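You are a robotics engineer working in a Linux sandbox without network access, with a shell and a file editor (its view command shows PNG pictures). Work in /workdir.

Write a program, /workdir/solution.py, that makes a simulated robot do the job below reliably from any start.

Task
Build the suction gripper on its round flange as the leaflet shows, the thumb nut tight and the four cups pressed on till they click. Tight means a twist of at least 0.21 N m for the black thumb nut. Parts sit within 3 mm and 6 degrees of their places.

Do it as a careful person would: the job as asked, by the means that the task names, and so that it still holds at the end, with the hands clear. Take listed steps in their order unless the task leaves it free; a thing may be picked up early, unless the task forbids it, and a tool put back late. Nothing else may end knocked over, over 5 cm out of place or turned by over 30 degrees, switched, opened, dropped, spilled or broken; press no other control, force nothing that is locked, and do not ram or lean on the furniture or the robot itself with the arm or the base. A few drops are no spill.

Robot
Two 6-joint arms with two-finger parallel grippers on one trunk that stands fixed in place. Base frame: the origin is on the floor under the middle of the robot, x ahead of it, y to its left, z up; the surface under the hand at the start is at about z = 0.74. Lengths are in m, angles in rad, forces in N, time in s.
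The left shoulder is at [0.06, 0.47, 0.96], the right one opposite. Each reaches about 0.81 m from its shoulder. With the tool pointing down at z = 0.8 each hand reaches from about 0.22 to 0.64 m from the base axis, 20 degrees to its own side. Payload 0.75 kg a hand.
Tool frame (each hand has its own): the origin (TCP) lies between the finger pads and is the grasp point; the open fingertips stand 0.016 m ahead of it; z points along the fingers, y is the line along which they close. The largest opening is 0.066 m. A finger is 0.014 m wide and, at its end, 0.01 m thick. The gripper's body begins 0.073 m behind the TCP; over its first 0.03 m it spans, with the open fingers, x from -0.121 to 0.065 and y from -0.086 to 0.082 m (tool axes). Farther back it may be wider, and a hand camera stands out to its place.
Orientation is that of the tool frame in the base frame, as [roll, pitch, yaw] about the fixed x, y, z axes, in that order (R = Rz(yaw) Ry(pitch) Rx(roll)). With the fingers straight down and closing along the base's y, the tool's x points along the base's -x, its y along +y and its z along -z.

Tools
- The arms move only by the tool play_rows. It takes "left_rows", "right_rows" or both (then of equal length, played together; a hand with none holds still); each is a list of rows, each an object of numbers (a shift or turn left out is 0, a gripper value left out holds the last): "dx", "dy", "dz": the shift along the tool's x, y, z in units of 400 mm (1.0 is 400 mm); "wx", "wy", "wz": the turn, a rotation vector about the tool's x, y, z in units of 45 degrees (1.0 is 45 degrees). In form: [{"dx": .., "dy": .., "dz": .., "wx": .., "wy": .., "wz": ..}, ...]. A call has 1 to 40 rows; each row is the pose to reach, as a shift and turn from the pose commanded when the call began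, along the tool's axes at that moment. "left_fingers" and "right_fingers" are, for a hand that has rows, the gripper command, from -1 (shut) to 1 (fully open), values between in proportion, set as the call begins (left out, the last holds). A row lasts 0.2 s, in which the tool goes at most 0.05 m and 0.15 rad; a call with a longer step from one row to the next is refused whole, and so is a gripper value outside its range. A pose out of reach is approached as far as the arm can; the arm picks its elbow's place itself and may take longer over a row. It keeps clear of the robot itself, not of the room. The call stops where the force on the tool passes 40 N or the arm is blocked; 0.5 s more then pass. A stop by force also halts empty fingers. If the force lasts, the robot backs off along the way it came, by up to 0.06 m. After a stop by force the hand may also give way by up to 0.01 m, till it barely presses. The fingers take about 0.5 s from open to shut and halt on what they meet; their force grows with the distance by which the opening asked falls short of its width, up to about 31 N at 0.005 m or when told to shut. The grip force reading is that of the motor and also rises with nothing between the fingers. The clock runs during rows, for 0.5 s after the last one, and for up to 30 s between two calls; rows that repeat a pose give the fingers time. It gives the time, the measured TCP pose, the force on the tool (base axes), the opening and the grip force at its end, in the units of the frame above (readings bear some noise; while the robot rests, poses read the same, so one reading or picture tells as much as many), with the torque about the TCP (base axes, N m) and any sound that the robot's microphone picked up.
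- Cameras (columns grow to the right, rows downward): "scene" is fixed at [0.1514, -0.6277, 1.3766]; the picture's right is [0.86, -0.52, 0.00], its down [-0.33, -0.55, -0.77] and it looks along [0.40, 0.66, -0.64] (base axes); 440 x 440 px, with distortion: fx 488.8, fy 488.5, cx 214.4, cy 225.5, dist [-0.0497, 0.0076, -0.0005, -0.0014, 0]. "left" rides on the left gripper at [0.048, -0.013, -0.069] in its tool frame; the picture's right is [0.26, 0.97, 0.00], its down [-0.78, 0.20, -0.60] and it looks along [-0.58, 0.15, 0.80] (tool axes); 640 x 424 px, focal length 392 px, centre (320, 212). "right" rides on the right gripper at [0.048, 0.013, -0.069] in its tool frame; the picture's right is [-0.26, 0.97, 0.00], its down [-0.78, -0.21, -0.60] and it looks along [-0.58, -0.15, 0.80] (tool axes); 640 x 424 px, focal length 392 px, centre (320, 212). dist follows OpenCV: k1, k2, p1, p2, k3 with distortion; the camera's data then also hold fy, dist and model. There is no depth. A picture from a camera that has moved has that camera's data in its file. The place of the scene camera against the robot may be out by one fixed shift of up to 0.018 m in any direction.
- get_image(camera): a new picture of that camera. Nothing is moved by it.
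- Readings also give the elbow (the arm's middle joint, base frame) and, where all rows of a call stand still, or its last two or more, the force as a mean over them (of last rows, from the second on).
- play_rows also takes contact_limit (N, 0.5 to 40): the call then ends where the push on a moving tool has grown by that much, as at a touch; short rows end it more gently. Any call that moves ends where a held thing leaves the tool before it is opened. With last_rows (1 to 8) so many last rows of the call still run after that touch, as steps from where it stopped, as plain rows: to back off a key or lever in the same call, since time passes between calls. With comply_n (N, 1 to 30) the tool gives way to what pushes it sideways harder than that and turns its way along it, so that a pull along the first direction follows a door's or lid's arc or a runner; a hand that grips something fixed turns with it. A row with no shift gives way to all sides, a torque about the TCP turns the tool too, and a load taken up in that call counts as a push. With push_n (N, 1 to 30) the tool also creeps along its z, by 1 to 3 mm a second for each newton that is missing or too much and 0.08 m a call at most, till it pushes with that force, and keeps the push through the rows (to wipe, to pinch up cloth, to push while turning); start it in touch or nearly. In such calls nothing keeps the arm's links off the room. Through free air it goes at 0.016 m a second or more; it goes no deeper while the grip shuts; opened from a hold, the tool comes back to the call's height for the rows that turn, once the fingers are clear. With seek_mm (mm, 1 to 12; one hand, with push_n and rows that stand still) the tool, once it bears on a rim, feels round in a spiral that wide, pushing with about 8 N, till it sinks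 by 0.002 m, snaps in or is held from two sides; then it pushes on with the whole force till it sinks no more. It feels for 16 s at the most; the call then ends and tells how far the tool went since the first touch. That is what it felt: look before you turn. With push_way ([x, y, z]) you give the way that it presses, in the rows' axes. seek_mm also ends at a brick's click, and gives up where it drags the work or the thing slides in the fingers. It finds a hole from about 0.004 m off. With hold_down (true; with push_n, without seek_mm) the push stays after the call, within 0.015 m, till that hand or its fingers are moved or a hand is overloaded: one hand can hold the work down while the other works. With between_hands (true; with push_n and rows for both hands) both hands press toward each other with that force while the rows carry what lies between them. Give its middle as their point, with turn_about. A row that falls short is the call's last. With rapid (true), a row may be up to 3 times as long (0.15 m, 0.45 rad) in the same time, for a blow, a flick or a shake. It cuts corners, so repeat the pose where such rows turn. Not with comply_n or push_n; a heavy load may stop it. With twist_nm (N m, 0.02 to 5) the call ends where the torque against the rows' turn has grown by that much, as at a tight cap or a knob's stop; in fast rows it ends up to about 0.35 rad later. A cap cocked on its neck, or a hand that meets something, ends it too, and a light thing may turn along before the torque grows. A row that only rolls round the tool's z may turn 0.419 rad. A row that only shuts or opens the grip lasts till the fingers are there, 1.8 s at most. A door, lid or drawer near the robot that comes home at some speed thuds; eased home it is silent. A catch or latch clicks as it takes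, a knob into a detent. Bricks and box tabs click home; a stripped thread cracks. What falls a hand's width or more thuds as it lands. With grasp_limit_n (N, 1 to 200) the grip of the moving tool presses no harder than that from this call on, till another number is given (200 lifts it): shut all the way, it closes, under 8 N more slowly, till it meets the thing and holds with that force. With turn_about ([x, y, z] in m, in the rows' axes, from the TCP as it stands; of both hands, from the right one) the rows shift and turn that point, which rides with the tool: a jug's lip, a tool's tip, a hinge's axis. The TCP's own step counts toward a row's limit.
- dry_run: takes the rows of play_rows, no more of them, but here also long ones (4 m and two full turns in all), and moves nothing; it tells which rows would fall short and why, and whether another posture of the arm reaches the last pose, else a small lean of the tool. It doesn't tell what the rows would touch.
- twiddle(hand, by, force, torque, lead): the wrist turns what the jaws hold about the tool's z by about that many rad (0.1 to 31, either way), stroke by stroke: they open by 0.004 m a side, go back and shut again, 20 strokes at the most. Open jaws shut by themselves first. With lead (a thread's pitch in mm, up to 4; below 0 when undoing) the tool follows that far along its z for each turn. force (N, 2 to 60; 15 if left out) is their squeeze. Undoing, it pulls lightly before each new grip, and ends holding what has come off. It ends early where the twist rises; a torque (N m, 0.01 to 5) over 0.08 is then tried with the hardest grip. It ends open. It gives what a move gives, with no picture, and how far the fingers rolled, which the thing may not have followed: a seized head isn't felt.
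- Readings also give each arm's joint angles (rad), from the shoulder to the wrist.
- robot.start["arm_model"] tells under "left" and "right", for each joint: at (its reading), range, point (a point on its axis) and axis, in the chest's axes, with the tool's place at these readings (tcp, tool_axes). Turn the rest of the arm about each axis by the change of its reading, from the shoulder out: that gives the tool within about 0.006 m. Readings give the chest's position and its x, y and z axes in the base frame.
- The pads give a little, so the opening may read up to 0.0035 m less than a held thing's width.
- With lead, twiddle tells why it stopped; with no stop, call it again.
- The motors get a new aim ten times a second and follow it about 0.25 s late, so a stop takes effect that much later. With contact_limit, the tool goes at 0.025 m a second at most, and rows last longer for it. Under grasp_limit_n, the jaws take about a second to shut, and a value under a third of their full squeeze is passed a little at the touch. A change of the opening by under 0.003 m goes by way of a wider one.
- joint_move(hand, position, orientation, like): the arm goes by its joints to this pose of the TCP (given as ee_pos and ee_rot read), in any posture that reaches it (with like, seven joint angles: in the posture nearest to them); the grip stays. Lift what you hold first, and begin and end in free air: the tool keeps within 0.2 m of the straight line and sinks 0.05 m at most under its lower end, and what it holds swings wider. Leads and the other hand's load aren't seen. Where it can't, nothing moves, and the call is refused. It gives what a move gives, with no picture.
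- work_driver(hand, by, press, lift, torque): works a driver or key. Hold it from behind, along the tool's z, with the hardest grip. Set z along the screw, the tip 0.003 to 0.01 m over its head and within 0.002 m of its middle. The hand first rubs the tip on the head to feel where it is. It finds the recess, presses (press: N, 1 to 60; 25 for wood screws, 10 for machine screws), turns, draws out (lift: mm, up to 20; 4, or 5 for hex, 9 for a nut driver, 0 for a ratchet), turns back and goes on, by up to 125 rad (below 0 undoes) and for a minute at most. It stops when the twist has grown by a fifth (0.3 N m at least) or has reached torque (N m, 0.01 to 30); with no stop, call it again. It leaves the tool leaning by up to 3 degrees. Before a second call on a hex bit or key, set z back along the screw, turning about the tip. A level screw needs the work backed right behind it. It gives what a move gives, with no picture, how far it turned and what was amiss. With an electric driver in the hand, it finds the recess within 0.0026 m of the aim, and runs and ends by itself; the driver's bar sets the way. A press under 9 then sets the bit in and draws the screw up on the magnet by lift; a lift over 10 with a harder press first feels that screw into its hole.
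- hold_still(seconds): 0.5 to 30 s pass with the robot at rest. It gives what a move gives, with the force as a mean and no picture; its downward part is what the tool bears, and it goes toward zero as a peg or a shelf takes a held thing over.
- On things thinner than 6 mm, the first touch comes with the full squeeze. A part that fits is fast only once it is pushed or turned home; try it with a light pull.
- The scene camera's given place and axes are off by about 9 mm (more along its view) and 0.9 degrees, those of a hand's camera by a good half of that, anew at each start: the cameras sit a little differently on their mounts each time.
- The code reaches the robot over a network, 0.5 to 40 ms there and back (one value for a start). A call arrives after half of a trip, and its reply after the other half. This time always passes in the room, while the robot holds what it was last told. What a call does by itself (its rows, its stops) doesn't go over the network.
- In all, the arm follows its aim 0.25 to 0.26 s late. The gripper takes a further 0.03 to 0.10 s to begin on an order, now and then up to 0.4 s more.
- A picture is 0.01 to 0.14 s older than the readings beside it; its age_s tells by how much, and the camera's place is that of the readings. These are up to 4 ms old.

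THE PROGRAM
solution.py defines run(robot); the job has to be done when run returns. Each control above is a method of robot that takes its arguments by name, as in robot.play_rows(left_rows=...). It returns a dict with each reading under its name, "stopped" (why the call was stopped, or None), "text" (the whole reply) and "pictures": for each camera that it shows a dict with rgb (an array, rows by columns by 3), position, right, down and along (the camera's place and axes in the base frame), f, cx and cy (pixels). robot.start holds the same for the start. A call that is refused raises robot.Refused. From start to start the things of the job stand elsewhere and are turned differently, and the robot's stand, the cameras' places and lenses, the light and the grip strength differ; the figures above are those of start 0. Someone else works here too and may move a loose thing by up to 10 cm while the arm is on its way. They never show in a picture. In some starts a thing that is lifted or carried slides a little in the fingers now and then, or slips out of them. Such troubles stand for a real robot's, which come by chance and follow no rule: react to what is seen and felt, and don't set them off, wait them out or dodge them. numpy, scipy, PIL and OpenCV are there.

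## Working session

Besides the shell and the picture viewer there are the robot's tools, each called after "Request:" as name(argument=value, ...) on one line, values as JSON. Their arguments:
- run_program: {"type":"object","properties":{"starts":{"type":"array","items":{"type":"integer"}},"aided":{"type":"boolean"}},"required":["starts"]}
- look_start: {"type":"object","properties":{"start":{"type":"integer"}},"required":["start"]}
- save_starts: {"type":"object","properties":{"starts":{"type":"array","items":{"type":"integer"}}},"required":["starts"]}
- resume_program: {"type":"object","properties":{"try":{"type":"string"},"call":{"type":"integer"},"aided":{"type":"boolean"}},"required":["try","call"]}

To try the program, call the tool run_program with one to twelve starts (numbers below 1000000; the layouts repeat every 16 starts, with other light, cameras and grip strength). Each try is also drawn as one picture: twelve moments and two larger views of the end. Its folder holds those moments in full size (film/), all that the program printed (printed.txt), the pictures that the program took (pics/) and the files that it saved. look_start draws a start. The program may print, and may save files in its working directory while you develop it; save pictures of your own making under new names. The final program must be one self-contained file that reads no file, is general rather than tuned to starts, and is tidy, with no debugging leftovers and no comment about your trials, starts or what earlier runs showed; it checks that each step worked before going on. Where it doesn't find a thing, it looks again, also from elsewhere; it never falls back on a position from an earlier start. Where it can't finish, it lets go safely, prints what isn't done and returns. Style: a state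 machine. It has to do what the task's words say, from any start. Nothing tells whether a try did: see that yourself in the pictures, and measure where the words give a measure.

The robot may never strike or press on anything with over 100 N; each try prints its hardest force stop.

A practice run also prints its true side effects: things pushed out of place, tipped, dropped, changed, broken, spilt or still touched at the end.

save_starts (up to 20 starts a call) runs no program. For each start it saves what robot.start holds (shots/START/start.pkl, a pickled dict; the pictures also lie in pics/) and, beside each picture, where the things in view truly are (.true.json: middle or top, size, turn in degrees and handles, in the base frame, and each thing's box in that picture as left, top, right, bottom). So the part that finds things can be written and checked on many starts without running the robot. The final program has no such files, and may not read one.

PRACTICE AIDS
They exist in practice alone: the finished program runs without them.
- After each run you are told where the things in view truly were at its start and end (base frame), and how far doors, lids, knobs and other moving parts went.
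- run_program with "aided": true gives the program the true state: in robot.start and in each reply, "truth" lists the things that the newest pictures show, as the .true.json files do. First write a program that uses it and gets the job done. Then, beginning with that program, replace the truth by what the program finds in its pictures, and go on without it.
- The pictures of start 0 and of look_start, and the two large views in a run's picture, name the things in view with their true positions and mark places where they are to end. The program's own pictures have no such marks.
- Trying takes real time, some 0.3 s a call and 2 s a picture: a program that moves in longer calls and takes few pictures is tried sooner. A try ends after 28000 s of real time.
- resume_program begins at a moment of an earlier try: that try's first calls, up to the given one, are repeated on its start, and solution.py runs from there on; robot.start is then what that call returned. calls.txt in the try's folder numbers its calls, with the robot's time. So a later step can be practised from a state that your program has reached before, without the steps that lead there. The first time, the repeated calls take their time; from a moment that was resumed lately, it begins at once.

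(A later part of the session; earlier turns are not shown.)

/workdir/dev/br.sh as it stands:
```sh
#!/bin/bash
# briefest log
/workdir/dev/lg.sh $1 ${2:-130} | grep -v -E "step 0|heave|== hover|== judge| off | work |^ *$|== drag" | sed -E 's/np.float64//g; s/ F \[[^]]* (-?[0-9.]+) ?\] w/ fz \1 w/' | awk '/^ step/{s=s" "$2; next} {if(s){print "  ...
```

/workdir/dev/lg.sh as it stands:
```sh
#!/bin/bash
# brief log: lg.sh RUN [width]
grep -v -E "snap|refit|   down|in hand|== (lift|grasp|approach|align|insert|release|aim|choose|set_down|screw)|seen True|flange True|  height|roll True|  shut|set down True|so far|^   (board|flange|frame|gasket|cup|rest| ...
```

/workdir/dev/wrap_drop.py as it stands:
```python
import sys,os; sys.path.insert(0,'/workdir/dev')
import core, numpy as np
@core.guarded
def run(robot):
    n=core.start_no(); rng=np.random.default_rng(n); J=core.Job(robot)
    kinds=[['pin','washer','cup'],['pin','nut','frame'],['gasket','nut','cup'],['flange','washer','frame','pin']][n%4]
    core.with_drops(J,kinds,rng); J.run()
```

```bash
cd /workdir; for s in 117 127 125 112; do echo "### $s"; dev/br.sh 029_start$s 130 | sed -n '/FORCED DROP pin/,$p' | head -50; done
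```

```text
### 117
 FORCED DROP pin [332. -33. 846.]
 flight stopped None fz 1.5 w0.0
== recover 103 t 169
 slipped fz 1.5 w0.0
 CHECK [('pin', inf)]
 CHECK [('pin', inf)]
== find 119 t 199
 on flange pin [299. 11. 757.] 0.61
 on flange pin [308. -23. 756.] 0.55
 on flange pin [293. 32. 756.] 0.55
 on flange pin [283. 28. 753.] 0.55
 on flange pin [306. -16. 757.] 0.54
 on flange pin [321. -17. 753.] 0.52
 on flange pin [295. -15. 753.] 0.50
 on flange pin [301. 0. 759.] 0.46
 on flange pin [295. 28. 755.] 0.46
 on flange pin [298. -26. 752.] 0.44
 on flange pin [338. -8. 752.] 0.43
 on flange pin [331. 29. 751.] 0.42
== find 125 t 214
 on flange pin [288. 14. 755.] 0.65
 on flange pin [296. -15. 753.] 0.64
 on flange pin [284. 28. 752.] 0.63
 on flange pin [320. -17. 756.] 0.58
 on flange pin [300. 9. 761.] 0.57
 on flange pin [321. -12. 753.] 0.53
 on flange pin [310. -24. 752.] 0.52
 on flange pin [299. 16. 750.] 0.47
 on flange pin [320. -10. 754.] 0.47
 on flange pin [292. 43. 754.] 0.47
 on flange pin [316. 8. 754.] 0.44
 on flange pin [323. -21. 755.] 0.44
 on flange pin [313. 23. 756.] 0.44
== find 155 t 312
 on flange pin [315. 37. 753.] 0.62
 on flange pin [307. 37. 754.] 0.56
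 on flange pin [287. -19. 754.] 0.55
 on flange pin [298. 44. 754.] 0.55
 on flange pin [287. -17. 754.] 0.55
 on flange pin [276. 22. 754.] 0.53
 on flange pin [287. -17. 754.] 0.53
 on flange pin [298. 45. 756.] 0.52
 on flange pin [271. 29. 757.] 0.49
 on flange pin [312. 18. 755.] 0.48
 on flange pin [276. 17. 753.] 0.48
 on flange pin [327. -7. 754.] 0.48
 on flange pin [315. 5. 754.] 0.48
 on flange pin [288. -21. 749.] 0.46
 on flange pin [320. -9. 756.] 0.46
 on flange pin [274. 15. 753.] 0.43
### 127
 FORCED DROP pin [275. 141. 824.]
 flight stopped None fz -2.1 w0.1
== recover 146 t 225
 slipped fz -2.1 w0.1
== find 150 t 230
 gone nut
 found nut [449.8 219.3 747.5] lean 0
 found pin [285.7 123.2 742.8] lean 90
 errand l pin (423,112) cost 0.2 take 0.2 lean 0 open 16 slant 0 -> seat
   stalls 1
 CHECK [('pin', (0.5))]
 errand l pin (285,123) cost 10.4 take 0.0 lean 0 open 0 slant 0 -> shove [-10. -39. 0.]
== shove 204 t 323
 shove [-0.1 0.9 -0.1] fz 0.5 w0.0
 shove [-0.2 -0.1 0.8] fz 2.2 w0.0
 shove [ 0.7 -0.6 0.2] fz 1. w0.0
 shove [-1.1 2.2 0.2] fz 5.8 w0.0
== find 215 t 337
 found pin [270.8 105.2 742.9] lean 91
 errand r pin (270,105) cost 23.5 take 6.8 lean 30 open 16 slant 59 -> [295. 50.] 90
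== leave 242 t 391
== find 247 t 396
== find 254 t 417
 on flange pin [392. 360. 754.] 0.62
 on flange pin [391. 361. 754.] 0.61
 on flange pin [394. 359. 754.] 0.55
 on flange pin [435. 349. 753.] 0.54
 on flange pin [435. 326. 754.] 0.52
 on flange pin [380. 321. 757.] 0.50
 on flange pin [432. 314. 752.] 0.50
 on flange pin [438. 349. 752.] 0.48
 on flange pin [402. 360. 754.] 0.47
 on flange pin [428. 353. 753.] 0.47
 on flange pin [391. 350. 781.] 0.46
 on flange pin [375. 343. 754.] 0.43
== find 283 t 490
 on flange pin [390. 349. 781.] 0.64
 on flange pin [382. 318. 754.] 0.62
 on flange pin [381. 323. 758.] 0.61
 on flange pin [390. 349. 781.] 0.51
 on flange pin [417. 338. 754.] 0.48
 on flange pin [434. 329. 787.] 0.44
== finish 318 t 612
### 125
 FORCED DROP pin [361. 138. 846.]
 flight stopped None fz -1.3 w0.0
== recover 134 t 204
 slipped fz -1.3 w0.0
== find 138 t 209
 on flange pin [419. 278. 753.] 0.61
 found pin [419.1 277.7 752.8] lean 89
 errand r pin (585,-98) cost 7.2 take 2.4 lean 29 open 16 slant 29 -> [295. -30.] 0
== leave 167 t 294
 errand l pin (295,-30) cost 0.5 take 0.4 lean 7 open 16 slant 7 -> seat
   stalls 1
 CHECK [('pin', (0.4))]
 errand l flange (386,237) cost 21.2 take 0.1 lean 0 open 16 slant 0 -> [365. 240.] 0
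 drag [0. 0. 0.] 398.24
== leave 256 t 433
 errand l pin (419,277) cost 16.8 take 8.3 lean 40 open 6 slant 52 -> seat
 seen False [0. 0. 0.] sup 0.05
== find 264 t 451
Traceback (most recent call last):
 File "/workdir/src/k_job.py", line 47, in run
 state = state()
 File "/workdir/src/k_job.py", line 213, in find
 views = self.look_at(np.r_[self.last_seen[:2], TABLE])
 File "/workdir/src/k_job.py", line 134, in look_at
 self.travel(arm, self.planner.viewpoint(arm, target, deg(roll), distance),
 ~~~~~~~~~~~^^^^^^^^^^^^^^^^^^^^^^^^^^^^^^^^^^^^^^^^^^^^^^^^^^^^^^^^^^^^^^^
 File "/workdir/src/k_job.py", line 101, in travel
 return self.fly(arm, T, opening)
 ~~~~~~~~^^^^^^^^^^^^^^^^^
 File "/workdir/src/k_job.py", line 86, in fly
 arrived = arm.move(*self.planner.way(arm, T, clearance + (25 if arm.load else 0)), opening=opening)
 File "/workdir/src/f_arm.py", line 168, in move
 File "/workdir/src/f_arm.py", line 157, in follow
 if not self.play(aims + aims[-1:], **options):
 ~~~~~~~~~^^^^^^^^^^^^^^^^^^^^^^^^^^^^^
 File "/workdir/dev/core.py", line 140, in play
 if job.hold is None or arm is not job.arm or job.thing.kind not in kinds: left[0]=None; return plain(arm,path,opening,**o)
 ~~~~~^^^^^^^^^^^^^^^^^^^^^^
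 File "/workdir/src/f_arm.py", line 112, in play
 self.reply = self.listen(self.robot.play_rows(**{self.side + "_rows": rows}, **options))
 ~~~~~~~~~~~~~~~~~~~~^^^^^^^^^^^^^^^^^^^^^^^^^^^^^^^^^^^^^^^^^^
 File "/workdir/dev/core.py", line 61, in call
 r=getattr(s.r,k)(**kw); s.n+=1; s.last=r; s.t=r.get('t',s.t)
### 112
 FORCED DROP pin [387. 154. 851.]
 flight stopped None fz -1.1 w0.1
== recover 95 t 163
 slipped fz -1.1 w0.1
== find 99 t 168
 found pin [371.7 140.1 742.8] lean 95
 errand r pin (424,-285) cost 3.3 take 0.2 lean 7 open 16 slant 7 -> [325. 20.] 0
== leave 126 t 224
 errand l pin (325,20) cost 0.3 take 0.2 lean 0 open 16 slant 0 -> seat
   stalls 1
 CHECK [('pin', (0.0))]
 errand l pin (371,140) cost 14.3 take 0.4 lean 4 open 16 slant 90 -> [305. 70.] 90
== leave 192 t 320
== find 197 t 325
 on flange pin [438. 152. 755.] 0.61
 on flange pin [466. 151. 785.] 0.58
 found pin [466.3 150.6 784.7] lean 100
 errand l flange (454,128) cost 16.2 take 0.3 lean 0 open 16 slant 0 -> [315. 300.] 0
 drag [0. 0. 0.] 520.49
== leave 257 t 419
 errand l pin (466,150) cost 7.9 take 5.2 lean 49 open 16 slant 29 -> seat
 seen False [0. 0. 0.] sup -0.00
== find 265 t 442
 on flange pin [344. 297. 755.] 0.62
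 on flange pin [340. 288. 755.] 0.52
 on flange pin [344. 299. 790.] 0.52
 on flange pin [351. 297. 757.] 0.48
 on flange pin [340. 278. 787.] 0.46
 on flange pin [340. 310. 786.] 0.44
== find 271 t 457
 on flange pin [339. 273. 754.] 0.55
 on flange pin [293. 297. 755.] 0.54
 on flange pin [294. 313. 752.] 0.52
 on flange pin [285. 319. 750.] 0.48
 on flange pin [293. 316. 753.] 0.43
 on flange pin [330. 271. 755.] 0.43
== find 300 t 533
 on flange pin [344. 291. 755.] 0.62
 on flange pin [271. 305. 756.] 0.61
 found pin [271.1 305.2 756. ] lean 84
 errand l flange (316,298) cost 21.6 take 0.2 lean 0 open 16 slant 0 -> drag [60. 0. 0.]
 drag [60. 0. 0.] 311.49
== leave 354 t 707
 errand l pin (271,305) cost 9.8 take 3.5 lean 40 open 16 slant 45 -> seat
 seen False [0. 0. 0.] sup 0.01
== find 361 t 726
 on flange pin [342. 302. 752.] 0.64
 on flange pin [352. 291. 756.] 0.59
 on flange pin [353. 299. 755.] 0.59
 on flange pin [353. 301. 755.] 0.58
```

```bash
cd /workdir; ls; ls src dev; wc -l src/*; ls runs | tail -30
```

```text
built_028.py
dev
final.py
pics
runs
shots
show.py
solution.py
src
src_021
src_023
src_024
src_025
src_027
start0
dev:
G.pkl
__pycache__
ba.py
ba2.py
ba_004_start0.pkl
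ba_004_start2.pkl
ba_004_start4.pkl
br.sh
build.py
c1.py
c2.py
core.py
cov.py
crop.py
crop2.py
ed.py
f1.py
f2.py
fr1.py
fr2.py
fr3.py
fr4.py
geo.py
h1.py
h2.py
h3.py
h4.py
h5.py
k2.pkl
k2.py
k3.pkl
k3.py
k4.py
kfit.py
kin0.py
lg.sh
m1.py
maps.py
mk.py
n1.py
o0.txt
o1.txt
o2.txt
o4.txt
odd.sh
p1.py
p2.py
p3.py
s1.py
s2.py
s3.py
s4.py
s5.py
s6.py
s7.py
s8.py
scene1.pkl
scene16.pkl
scene19.pkl
scene21.pkl
scene22.pkl
scene23.pkl
scene26.pkl
scene27.pkl
scene28.pkl
scene29.pkl
scene30.pkl
scene31.pkl
sheet.py
snaps.py
t1.py
t2.py
v1.py
wrap.py
wrap_drop.py
x1.py
x2.py
xlib.py
z1.py
z2.py
z3.py
z4.py
zoom.py

src:
a_math.py
b_shapes.py
c_view.py
f_arm.py
g_scene.py
h_plan.py
k_job.py
   150 src/a_math.py
   210 src/b_shapes.py
   254 src/c_view.py
   262 src/f_arm.py
   422 src/g_scene.py
   510 src/h_plan.py
   639 src/k_job.py
  2447 total
026_start75
026_start78
027_start80
027_start83
027_start85
027_start86
027_start87
027_start88
027_start89
027_start90
027_start91
027_start92
027_start93
027_start94
028_start100
028_start111
028_start97
028_start98
029_start112
029_start113
029_start114
029_start115
029_start117
029_start119
029_start120
029_start121
029_start122
029_start124
029_start125
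029_start127
```

```bash
cd /workdir; cat src/k_job.py
```

```text
# ---------------------------------------------------------------- the job

# Where the left hand looks from (x, y, z, lean and roll in degrees); the right one mirrors it.
ROUNDS = [[(270, 320, 940, -15, 30), (280, 360, 920, -20, -45), (380, 230, 960, 5, -95), (470, 310, 900, -20, 30),
           (420, 120, 920, -20, 30), (500, 40, 930, 25, 105), (270, 30, 930, -15, -15)],
          [(300, 380, 960, -10, 100), (330, 300, 950, -5, -150), (450, 330, 930, -10, -30), (520, 220, 920, 0, 0),
           (400, 160, 950, 0, 150), (440, 50, 920, 5, -40), (320, 80, 940, 0, -120)]]
PARK = (300, 400, 1000, 0, 0)
SLIDES = np.array([(x, 0, z) for x in np.arange(-4.0, 5) for z in np.arange(-8.0, 11)])    # of a thing in the fingers
ROCKS = np.array([(x, y, 0) for x in np.linspace(-0.16, 0.16, 5) for y in np.linspace(-0.16, 0.16, 5)])     # of a cup
SPARE_ERRANDS = 10      # for the parts of one kind, beyond the three that each may need
MOST_STEPS = 1500
STEP = 2.5          # by which a part is lowered into its seat
STROKE = 5.4        # how far the hand rolls with the nut in one grip
SNUG, TIGHT = 0.13, 0.3     # twists in N m as they are read, which is some 0.04 more than reaches the nut


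class Job:
    """The state machine. Each state is a method that does one step, checks it and returns the next state."""

    def __init__(self, robot):
        self.robot = robot
        self.arms = {side: Arm(robot, side) for side in SHOULDER}
        self.scene = Scene(self.arms)
        self.planner = Planner(self.scene)
        self.seats = leaflet()
        self.errand = Errand()
        self.goal = Stance()        # where the held thing is to go
        self.hold = None            # its pose in the tool frame, as last measured
        self.gripped = None         # and as the fingers shut on it
        self.width = 0.0
        self.tries = 0              # to put it in its seat
        self.errands = Counter()    # how many were begun for each kind of part
        self.moves = Counter()      # how often each thing was put elsewhere on the table
        self.twists = []            # that the nut was given once it was down
        self.last_seen = None       # where a missing thing was
        self.searches = 0
        self.trouble = None

    def run(self):
        state = self.survey
        for _ in range(MOST_STEPS):
            log("==", state.__name__, self.robot.n, 't %.0f' % self.robot.t)  # dev
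            try:
                state = state()
            except (self.robot.Refused, np.linalg.LinAlgError) as error:
                import traceback; log(traceback.format_exc())  # dev
                self.trouble = str(error)
                state = self.choose if self.hold is None else self.put_back
            if state is None:
                break
        undone = ", ".join(seat.kind for seat in self.seats if not seat.fast)
        print(f"Not done: {undone} ({self.trouble})." if undone else "The suction gripper is built.")
        if self.twists and max(self.twists) < TIGHT:
            print(f"The thumb nut may not be tight: the twist read only {max(self.twists):.2f} N m.")

    @property
    def arm(self):
        return self.errand.arm

    @property
    def thing(self):
        return self.errand.thing

    @property
    def flange(self):
        return self.scene.all("flange")[0]

    def loose(self, kind):
        return [thing for thing in self.scene.all(kind) if thing not in self.flange.group]

    def nearest_arm(self, point):
        return min(self.arms.values(), key=lambda arm: reach_of(arm, point[:2]))

    # moving and looking

    def station(self, arm, x, y, z, lean, roll):
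        side = 1 if arm.side == "left" else -1
        return arm.facing((x, side * y, z), deg(lean), deg(side * roll))

    def fly(self, arm, T, opening=None):
        """Takes the hand to T over the things. Returns whether it got there, and with what it held."""
        for clearance in (70, 100, 130):
            arrived = arm.move(*self.planner.way(arm, T, clearance + (25 if arm.load else 0)), opening=opening)
            if not arrived: log('  flight stopped', arm.reply['stopped'], state(arm))  # dev
            if arrived or self.slipped():
                return arrived and not self.slipped()
        return False

    def park(self, arm):
        T = self.station(arm, *PARK)
        if norm(gap(arm.tool, T)[:3]) > 40:
            self.fly(arm, T)

    def travel(self, arm, T, opening=None):
        for other in self.arms.values():
            if other is not arm:
                self.park(other)
        return self.fly(arm, T, opening)

    def slipped(self):
        return self.hold is not None and abs(self.arm.opening - self.width) > 2.5

    def look(self, arm):
        """A picture. If that hand holds a thing, it is measured in the fingers and then blanked out."""
        view = arm.look()
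        if self.hold is not None and arm is self.arm:
            thing = self.thing
            thing.put(view.tool @ self.gripped)
            spread, margin, tilts = (ROCKING, 0.05, ROCKS) if thing.kind == "cup" else (IN_HAND, 0.15, np.zeros((1, 3)))
            self.gripped = inv(view.tool) @ refit(thing, [view], thing.group, SLIDES, spread, margin,
                                                  view.tool[:3, :3], self.errand.grasp.spot, tilts)
            log('  in hand', gap(self.errand.grasp.hold @ pose(None, self.errand.grasp.spot), inv(view.tool) @ thing.pose @ pose(None, self.errand.grasp.spot)), 'w %.1f' % arm.opening)  # dev
            self.hold = inv(view.tool) @ thing.pose
            keep(view, self.scene.things + thing.group)  # dev
            view.cover(thing.group)
        return view

    def look_round(self, stations):
        views = []
        for arm in self.arms.values():
            for station in stations:
                self.travel(arm, self.station(arm, *station), None if self.hold is not None else WIDEST)
                views.append(self.look(arm))
        return views

    def look_at(self, target, distance=270.0, arm=None):
        """Views of a place from three sides."""
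        arm = arm or self.nearest_arm(target)
        views = []
        for roll in (-70, 0, 70):
            self.travel(arm, self.planner.viewpoint(arm, target, deg(roll), distance),
                        None if self.hold is not None else WIDEST)
            views.append(self.look(arm))
        return views

    def view_work(self, arm=None):
        """Finds the flange again, with all that is on it. Returns close views of it, or none if it isn't found."""
        for _ in range(2):
            views = self.look_at(self.flange.middle, 200.0, arm)
            before = self.flange.pose  # dev
            if self.scene.regain(self.flange, views):
                self.scene.fit_frame(views)
                log('  work', gap(before, self.flange.pose)[[0, 1, 2, 5]], 'sup %.2f' % support(self.flange, views, self.scene.things)[0])  # dev
                for v in views: keep(v, self.scene.things)  # dev
                return views
            for v in views: keep(v, self.scene.things)  # dev
            log('  work not found')  # dev
            if not any(self.scene.regain(self.flange, self.look_round(stations)) for stations in ROUNDS):
                break
        return []

    def sight_base(self, view):
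        """Corrects the flange's pose by the view. Returns False if that shows it to be gone."""
        before = self.flange.pose  # dev
        there = self.scene.follow_up(self.flange, [view])
        log('  flange', there, gap(before, self.flange.pose)[[0, 1, 2, 5]], 'sup %.2f' % support(self.flange, [view], self.scene.things)[0])  # dev
        if there:
            self.scene.fit_frame([view])
        return there or shown(self.flange, view, self.scene.things)[0] < FEW

    def look_past(self):
        """A picture of the flange, with the held part moved aside for it if that is in the way."""
        arm, start, view = self.arm, self.arm.tool, self.look(self.arm)
        if shown(self.flange, view, self.scene.things)[0] < FEW:
            sides = grid(60, 20)
            sides = sides[sides[:, 0] <= 20]
            aside = sides[shown(self.flange, view, self.scene.things, -sides).argmax()] + 10 * UP
            log('  aside', aside)  # dev
            arm.move(drawn_in(arm, shifted(start, aside), FARTHEST_WRIST))
            view = self.look(arm)
            arm.move(start)
        return view

    def lose(self, thing):
        """The state that looks for a thing which isn't where it was."""
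        if thing.kind == "flange":
            return self.find_base
        if thing in self.scene.things:
            self.scene.things.remove(thing)
        self.last_seen, self.searches = thing.middle, 0
        return self.find

    def let_go(self, opening):
        """Opens the fingers and draws them back."""
        self.hold, self.arm.load = None, 0.0
        self.arm.grip(opening)
        for distance in (15, 45):
            self.arm.move(backed(self.arm.tool, distance), pace=15)

    # states: finding things and planning

    def survey(self):
        """Looks round the table, a second time from other sides if a thing is missing."""
        views = [arm.view(self.robot.start["pictures"][side]) for side, arm in self.arms.items()]
        for arm in self.arms.values():
            arm.jump(self.station(arm, *PARK))
        for stations in ROUNDS:
            views += self.look_round(stations)
            self.scene.study(views)
            for t in self.scene.things: log('  ', t.kind, t.middle.round(1), 'lean %.0f' % math.degrees(lean_of(t.pose)))  # dev
            if not self.scene.missing():
                break
        return self.choose

    def find(self):
        """Looks for what is missing: near where it was, then all over the table, then from other sides."""
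        if self.searches:
            views = self.look_round(ROUNDS[(self.searches - 1) % 2])
        else:
            views = self.look_at(np.r_[self.last_seen[:2], TABLE])
        self.scene.review(views)
        known = list(self.scene.things)  # dev
        for kind in self.scene.missing():
            self.scene.search(kind, views)
        for kind in self.scene.missing():
            if kind in GRASPS and self.scene.all("flange"):
                self.scene.search_flange(kind, views)
        for thing in self.scene.things[len(known):]:  # dev
            log('   found', thing.kind, thing.middle.round(1), 'lean %.0f' % math.degrees(lean_of(thing.pose)))  # dev
        for v in views: keep(v, self.scene.things)  # dev
        self.searches += 1
        return self.find if self.scene.missing() and self.searches < 3 else self.choose

    def find_base(self):
        return self.choose if self.view_work() else self.give_up("the flange is not seen standing anywhere")

    def choose(self):
        """Picks the next step of the leaflet and an errand that serves it."""
        seat = next((seat for seat in self.seats if not seat.fast), None)
        if seat is None:
            return self.inspect
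        self.errands[seat.kind] += 1
        if not self.scene.all("flange") or not (seat.part or self.loose(seat.kind)):
            return self.give_up("a part is nowhere to be seen")
        if self.errands[seat.kind] > 3 * KINDS[seat.kind].count + SPARE_ERRANDS:
            return self.give_up(f"the {seat.kind} would not go on")
        dump(self)  # dev
        if seat.part and seat.kind == "cup":
            self.errand = replace(self.planner.pressing(seat.part), seat=seat)
            return self.press
        self.errand = self.plan(seat)
        log('  errand', desc(self.errand))  # dev
        if self.errand.cost < math.inf:
            return self.approach
        if seat.part:
            self.errand, self.tries = Errand(arm=self.nearest_arm(seat.part.middle), thing=seat.part, seat=seat), 0
            return self.screw
        return self.give_up(f"no hand can take the {seat.kind} to its place")

    def plan(self, seat):
        planner, flange, errand = self.planner, self.flange, Errand()
        far = reach_of(self.nearest_arm(flange.middle), flange.middle[:2]) > 560
        if self.moves[flange] < (3 if far else 0 if flange.riders else 1):
            errand = planner.move_flange([part for kind in GRASPS for part in self.loose(kind)])
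        if errand.cost < math.inf or seat.part:
            return errand
        things = self.loose(seat.kind)
        seats = [other for other in self.seats if other.kind == seat.kind and not other.part]
        errand = planner.direct(things, seats)
        for worth_it, extra, helps in ((EASY, 1, [lambda thing: planner.bring(thing, seats)]),
                                       (HARD, EASY, [planner.make_room, planner.shove,
                                                     lambda thing: planner.fetch_flange(thing, seats),
                                                     lambda thing: planner.drag_flange(thing, seats)])):
            for find_help, thing in product(helps if errand.cost > worth_it else (), things):
                other = find_help(thing)
                log('    so far', desc(errand), '| other', desc(other))  # dev
                errand = cheapest([errand, replace(other, cost=other.cost + extra + 6 * self.moves[other.thing])])
        return errand

    # states: taking a thing

    def approach(self):
        """Brings the hand over the thing and looks till that is seen to lie still."""
        arm, thing, take = self.arm, self.thing, self.errand.take
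        if take.thing is not None and not thing.riders:
            thing.pose = take.thing
        planned, offset = thing.middle, inv(thing.pose) @ take.tool
        standoff, opening = (0, take.opening) if self.errand.grasp else (STANDOFF, WIDEST)
        for distance in (60, 30, 28, 26):
            if not self.travel(arm, backed(take.tool, distance + standoff), opening):
                self.planner.tried.append(take.tool)
                return self.lose(thing)
            before = thing.middle
            view = self.look(arm)
            there = self.scene.track(thing, [view])
            log('  seen', there, (thing.middle - before).round(1), 'sup %.2f' % support(thing, [view], self.scene.things)[0]); keep(view, self.scene.things)  # dev
            if not there:
                self.scene.glaring.append(thing.middle)
                return self.lose(thing)
            if norm(thing.middle - planned) > 5:
                break
            take.tool, take.thing = self.planner.over_floor(thing.pose @ offset, take.opening)[0], thing.pose
            if distance < 60 and norm(thing.middle - before) < 1.5:
                return self.grasp if self.errand.grasp else self.shove
        return self.choose

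    def lower(self, T, steps, way):
        """Brings the hand down to T along that way, in steps that take up its errors, or till it meets something.

        Returns how far it is short.
        """
        arm = self.arm
        for distance in steps + (0, 0, 0):
< truncated lines 307-317 >
...e.tool, (10, 3), take.tool[:3, 2]) < grasp.give:
            arm.grip(0)
            log('  shut', err(arm, take.tool), state(arm))  # dev
            if grasp.fits(arm.opening):
                planned, found = inv(take.tool) @ thing.pose, inv(arm.tool) @ thing.pose
                self.hold = self.gripped = shifted(planned, (found - planned)[:3, 3] * (1, 0, 1))
                self.width, self.tries, arm.clicked = arm.opening, 0, False
                self.scene.things = [other for other in self.scene.things if other not in thing.group]
                return self.drag if thing.kind == "flange" else self.lift
        self.planner.tried.append(take.tool)
        self.let_go(take.opening)
        return self.lose(thing)

    def drag(self):
        """Slides the flange over the mat: out of the way, or nearer if it is too far out for the arm to lift."""
        arm, errand = self.arm, self.errand
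        shift = self.planner.drag_in(arm, self.thing, arm.tool) if errand.shift is None else errand.shift
        log('  drag', shift, leverage(arm, arm.tool))  # dev
        arm.load, errand.take.thing = FLANGE_WEIGHT, shifted(errand.take.thing, shift)
        if shift.any():
            arm.move(shifted(arm.tool, shift), pace=8)
        self.goal = errand.take
        return self.lift if errand.shift is None else self.leave

    def lift(self):
        arm = self.arm
        for height in (20, 40):
            if not self.slipped():
                arm.move(drawn_in(arm, shifted(arm.tool, UP * height), FARTHEST_WRIST), pace=height / 2)
        if self.slipped():
            return self.recover
        self.look(arm)
        return self.aim

    def aim(self):
        """Works out how the hand is to bring the thing where it goes, as it now holds it."""
        arm, errand = self.arm, self.errand
        grasp = replace(errand.grasp, hold=self.hold)
        if errand.seat:
            self.goal = self.planner.mounting(arm, self.thing, grasp, errand.seat)
        else:
            self.goal = self.planner.leaving(arm, self.thing, grasp, errand.spot, errand.attitudes)
        if self.goal.tool is None:
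            return self.put_back
        return self.align if errand.seat else self.set_down

    def shove(self):
        arm, start = self.arm, self.errand.take.tool
        self.planner.tried.append(start)
        arm.grip(0)
        if self.lower(start, (30, 10, 3), start[:3, 2]) < 3:
            for share in (0.25, 0.5, 0.75, 1):
                if not arm.move(shifted(start, share * self.errand.shift), pace=5, contact_limit=15):
                    break
                log('    shove', err(arm, shifted(start, share * self.errand.shift)), state(arm))  # dev
        arm.move(backed(arm.tool, 60), pace=15)
        return self.lose(self.thing)

    def recover(self):
        """The thing has left the fingers, or has turned in them."""
        arm, thing = self.arm, self.thing
        log('  slipped', state(arm))  # dev
        if arm.opening > 2:
            self.width = arm.opening
            return self.put_back
        if self.errand.seat and norm(self.off_seat()[:2]) < 12:
            self.goal.opening = WIDEST
            return self.release
        T = arm.tool @ self.hold
        thing.put(pose(rot_z(heading(T[:3, 0])), np.r_[T[:2, 3], TABLE]))
        self.scene.things += thing.group
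        self.let_go(WIDEST)
        return self.lose(thing)

    # states: putting it down

    def put_back(self):
        self.goal = self.errand.take
        self.planner.tried.append(self.goal.tool)
        return self.set_down

    def set_down(self):
        arm, goal = self.arm, self.goal
        if not self.travel(arm, shifted(goal.thing @ inv(self.hold), UP * 40)):
            if self.slipped():
                return self.recover
            if goal is not self.errand.take:
                return self.put_back
        self.look(arm)
        self.lower(self.planner.over_floor(goal.thing @ inv(self.hold), self.width)[0], (30, 21, 13, 7, 3), -UP)
        return self.leave

    def leave(self):
        """Lets the thing go on the table and looks whether it stands there."""
        arm, thing, goal = self.arm, self.thing, self.goal
        self.moves[thing] += 1
        thing.put(pose(goal.thing[:3, :3], np.r_[(arm.tool @ self.hold)[:2, 3], goal.thing[2, 3]]))
        thing.tipped = lean_of(thing.pose) > 0.05
        self.scene.things += thing.group
        self.let_go(goal.opening)
        view = self.look(arm)
        before = thing.middle  # dev
        there = self.scene.track(thing, [view])
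        log('  set down', there, (thing.middle - before).round(1), 'sup %.2f' % support(thing, [view], self.scene.things)[0]); keep(view, self.scene.things)  # dev
        return self.choose if there and abs(thing.pose[2, 2]) > 0.99 else self.lose(thing)

    # states: mounting it

    def over_seat(self, height):
        """The pose of the hand that has the held part this high above its seat."""
        seat = self.planner.seat_pose(self.errand.seat)
        turn = heading(self.goal.thing[:3, 0]) - heading(seat[:3, 0])
        turn -= wrap(turn, math.pi) if self.thing.shape.period else 0
        return shifted(seat, UP * height) @ pose(rot_z(turn)) @ inv(self.hold)

    def off_seat(self):
        """How the held part is shifted from its seat."""
        return (self.arm.tool @ self.hold - self.planner.seat_pose(self.errand.seat))[:3, 3]

    def align(self):
        """Brings the part over its seat, measuring both in the same pictures."""
        arm, seat = self.arm, self.errand.seat
        self.tries += 1
        if self.tries > 4:
            return self.put_back
        for height in (35, 14):
            if not self.travel(arm, self.over_seat(seat.entry + height)):
                return self.recover if self.slipped() else self.align
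            if not self.sight_base(self.look_past() if height == 35 else self.look(arm)):
                found = self.view_work(arm)
                return self.recover if self.slipped() else self.aim if found else self.put_back
        return self.hover

    def hover(self):
        """Lowers the part till it is just over the rim."""
        arm, entry = self.arm, self.errand.seat.entry
        arm.move(self.over_seat(entry + 9), pace=8)
        for height in (6, 4, 2.5, 2, 2, 2):
            arm.steer(self.over_seat(entry + height), self.hold[:3, 3])
            log('    down', height, err(arm, self.over_seat(entry + height), self.hold[:3, 3]), 'fz %.1f' % arm.force[2])  # dev
            if self.off_seat()[2] < entry + 3.5 and norm(self.off_seat()[:2]) < 0.5:
                break
        return self.insert

    def wiggle(self, stalls, inside):
        """Swings for a part that has got stuck so many times: ever wider rings over a rim, small ones once it is in."""
        turns = np.arange(12) * 2 * math.pi / 10 + stalls
        radius = (1.0 if inside else 0.5 + 0.7 * stalls) * np.minimum(np.arange(12)[::-1], 1)
        yaw = 0.02 * stalls * np.sin(1.5 * turns) * np.sign(radius) * bool(self.thing.shape.period)
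        return np.c_[radius * np.cos(turns), radius * np.sin(turns), np.zeros((12, 3)), yaw]

    def insert(self):
        """Lowers the part step by step under a light push, and wiggles it wherever it gets stuck."""
        arm, seat = self.arm, self.errand.seat
        arm.clicked, stalls, inside = False, 0, False
        for _ in range(40):
            height = self.off_seat()[2]
            if not inside and height < seat.entry - 3.5:
                inside = True
                self.flange.put(shifted(self.flange.pose, self.off_seat() * (1, 1, 0)))
            push = 4.0 * stalls if inside and seat.kind == "cup" else 0.0
            swings = self.wiggle(stalls, inside) if stalls else np.zeros((1, 6))
            arm.steer(self.over_seat(height - STEP), self.hold[:3, 3], push, swings)
            log('  step', stalls, err(arm, self.over_seat(0), self.hold[:3, 3]), state(arm), tail(arm))  # dev
            height, sunk = self.off_seat()[2], height - self.off_seat()[2]
            stalls = stalls + 1 if sunk < 0.4 * STEP and arm.force[2] > TOUCHING else 0
            if self.slipped():
                return self.recover
            if seat.kind == "cup" and (arm.clicked or stalls > 1 and height < seat.enough):
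                return self.release
            if FORCE.get('loose') and seat.kind == 'cup' and height < 4: FORCE['loose'] -= 1; return self.release  # dev
            if stalls > 4 or height < (-5 if seat.kind == "cup" else seat.enough if stalls else 2):
                break
        return self.draw_out if seat.kind == "cup" else self.judge

    def judge(self):
        """Looks whether the part has gone far enough into its seat to be let go."""
        seat = self.errand.seat
        seen = self.sight_base(self.look(self.arm))
        off = self.off_seat()
        log('  off', off.round(1))  # dev
        if off[2] > seat.enough or norm(off[:2]) > 3.5 or not seen and self.tries < 3:
            return self.draw_out
        if seat.kind == "nut" and off[2] < 3:
            return self.turn_over
        return self.release

    def draw_out(self):
        arm = self.arm
        for height in (0.5, 1):
            arm.move(shifted(arm.tool, UP * height * max(self.errand.seat.entry + 12 - self.off_seat()[2], 0)), pace=6)
        return self.align

    def turn_over(self):
        """A nut that slides down the stud without catching is upside down; it goes back to the table to be righted."""
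        self.draw_out()
        take, flip = self.errand.take, flipped(self.thing.kind)
        self.hold, self.gripped, take.thing = self.hold @ flip, self.gripped @ flip, take.thing @ flip
        return self.put_back

    def release(self):
        """Lets the part go and checks that it is in its seat."""
        arm, thing, seat = self.arm, self.thing, self.errand.seat
        self.let_go(self.goal.opening)
        thing.pose, thing.tipped = self.planner.seat_pose(seat), False
        self.scene.things.append(thing)
        self.flange.riders.append(thing)
        self.planner.tried.clear()
        seat.part, seat.fast = thing, arm.clicked if seat.kind == "cup" else seat.kind != "nut"
        return self.check([seat], arm) or self.choose

    def check(self, seats, arm=None):
        """Looks at the parts in these seats, twice if need be. Returns the state that deals with one that is amiss."""
        for _ in range(2):
            views = self.view_work(arm)
            heights = {seat: self.height_of(seat, views) for seat in seats}
            log('  CHECK', [(seat.kind, round(h, 1)) for seat, h in heights.items()])  # dev
            seats = [seat for seat in seats if heights[seat] > seat.rests]
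            if not seats:
                return None
        part = self.vacate(seats[0])
        return self.choose if heights[seats[0]] < math.inf else self.lose(part)

    def vacate(self, seat):
        """Counts the part in that seat as loose again, and returns it."""
        part, seat.part, seat.fast = seat.part, None, False
        self.flange.riders.remove(part)
        return part

    def height_of(self, seat, views):
        """How far above its seat the views show the part; infinite if they don't show it there."""
        seat.part.pose = self.planner.seat_pose(seat)
        return self.scene.height_over(seat.part, views, seat.entry + 4)

    def press(self):
        """Presses with the shut fingers on a cup that sits loose on its barb, till it clicks."""
        arm, cup, seat = self.arm, self.thing, self.errand.seat
        offset, arm.clicked, push = inv(cup.pose) @ self.errand.take.tool, False, 0
        if self.travel(arm, backed(cup.pose @ offset, 30), WIDEST) and self.sight_base(self.look(arm)):
            arm.grip(0)
            T = cup.pose @ offset
            self.lower(T, (10, 3), -UP)
            while not arm.clicked and push <= 12 and arm.tool[2, 3] > T[2, 3] - 16:
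                height = arm.tool[2, 3]
                arm.steer(shifted(T, UP * (height - STEP - T[2, 3])), TIP, push)
                log('  press', push, err(arm, T), state(arm), tail(arm))  # dev
                push += 3 * (arm.tool[2, 3] > height - 0.4 * STEP)
            arm.move(shifted(arm.tool, UP * 40), pace=10)
        seat.fast = arm.clicked
        return self.choose if seat.fast else self.lose(self.vacate(seat))

    # states: the nut

    def around_nut(self):
        """The pose for a stroke, with the hand rolled back as far as it goes."""
        q = self.arm.joints_for(pose(None, self.planner.seat_pose(self.errand.seat)[:3, 3]) @ inv(SCREWING.hold))
        return self.arm.tool_at(np.r_[q[:5], -STROKE / 2])

    def grip_nut(self):
        """Looks at the nut and shuts the fingers on it. Returns whether they hold it."""
        arm = self.arm
        self.tries += 1
        if not self.travel(arm, backed(self.around_nut(), 30), SCREWING.width + 16):
            return False
        if not self.sight_base(self.look(arm)):
            self.view_work(arm)
            return False
        if self.lower(self.around_nut(), (10, 3), -UP) < 3:
            arm.grip(0)
            log('  shut', err(arm, self.around_nut()), state(arm))  # dev
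            if SCREWING.fits(arm.opening):
                return True
        self.leave_nut()
        return False

    def leave_nut(self):
        self.arm.grip(SCREWING.width + 16)
        self.arm.move(backed(self.arm.tool, 30), pace=15)

    def screw(self):
        """Turns the nut down by one stroke, or till the twist rises while the wrist has room to tighten it."""
        if self.tries > 16:
            return self.check([self.errand.seat], self.arm) or self.choose
        if self.grip_nut():
            for quarters_left in (3, 2, 1, 0):
                if self.arm.roll(STROKE / 4, 0.14, 4) > SNUG and quarters_left:
                    return self.tighten
            self.leave_nut()
        return self.screw

    def tighten(self):
        """Twists the nut tight, pressing the flange ever harder onto the mat so that it doesn't turn along."""
        arm, seat = self.arm, self.errand.seat
        for push in (8, 13, 17):
            twist = arm.roll(0.4, 0.05, push)
            if not SNUG < twist < TIGHT:
                break
        self.leave_nut()
        if twist < SNUG:
            return self.screw
        height = self.height_of(seat, self.view_work(arm))
        log('  TIGHT', twist, height)  # dev
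        if height < 2.5:
            self.twists.append(twist)
            seat.fast = twist >= TIGHT or len(self.twists) > 2
        return self.choose

    # states: the end

    def inspect(self):
        return self.check([seat for seat in self.seats if seat.kind in ("frame", "nut", "cup")]) or self.finish

    def give_up(self, why):
        self.trouble = why
        return self.finish

    def finish(self):
        for arm in self.arms.values():
            self.park(arm)


def run(robot):
    Job(robot).run()
```

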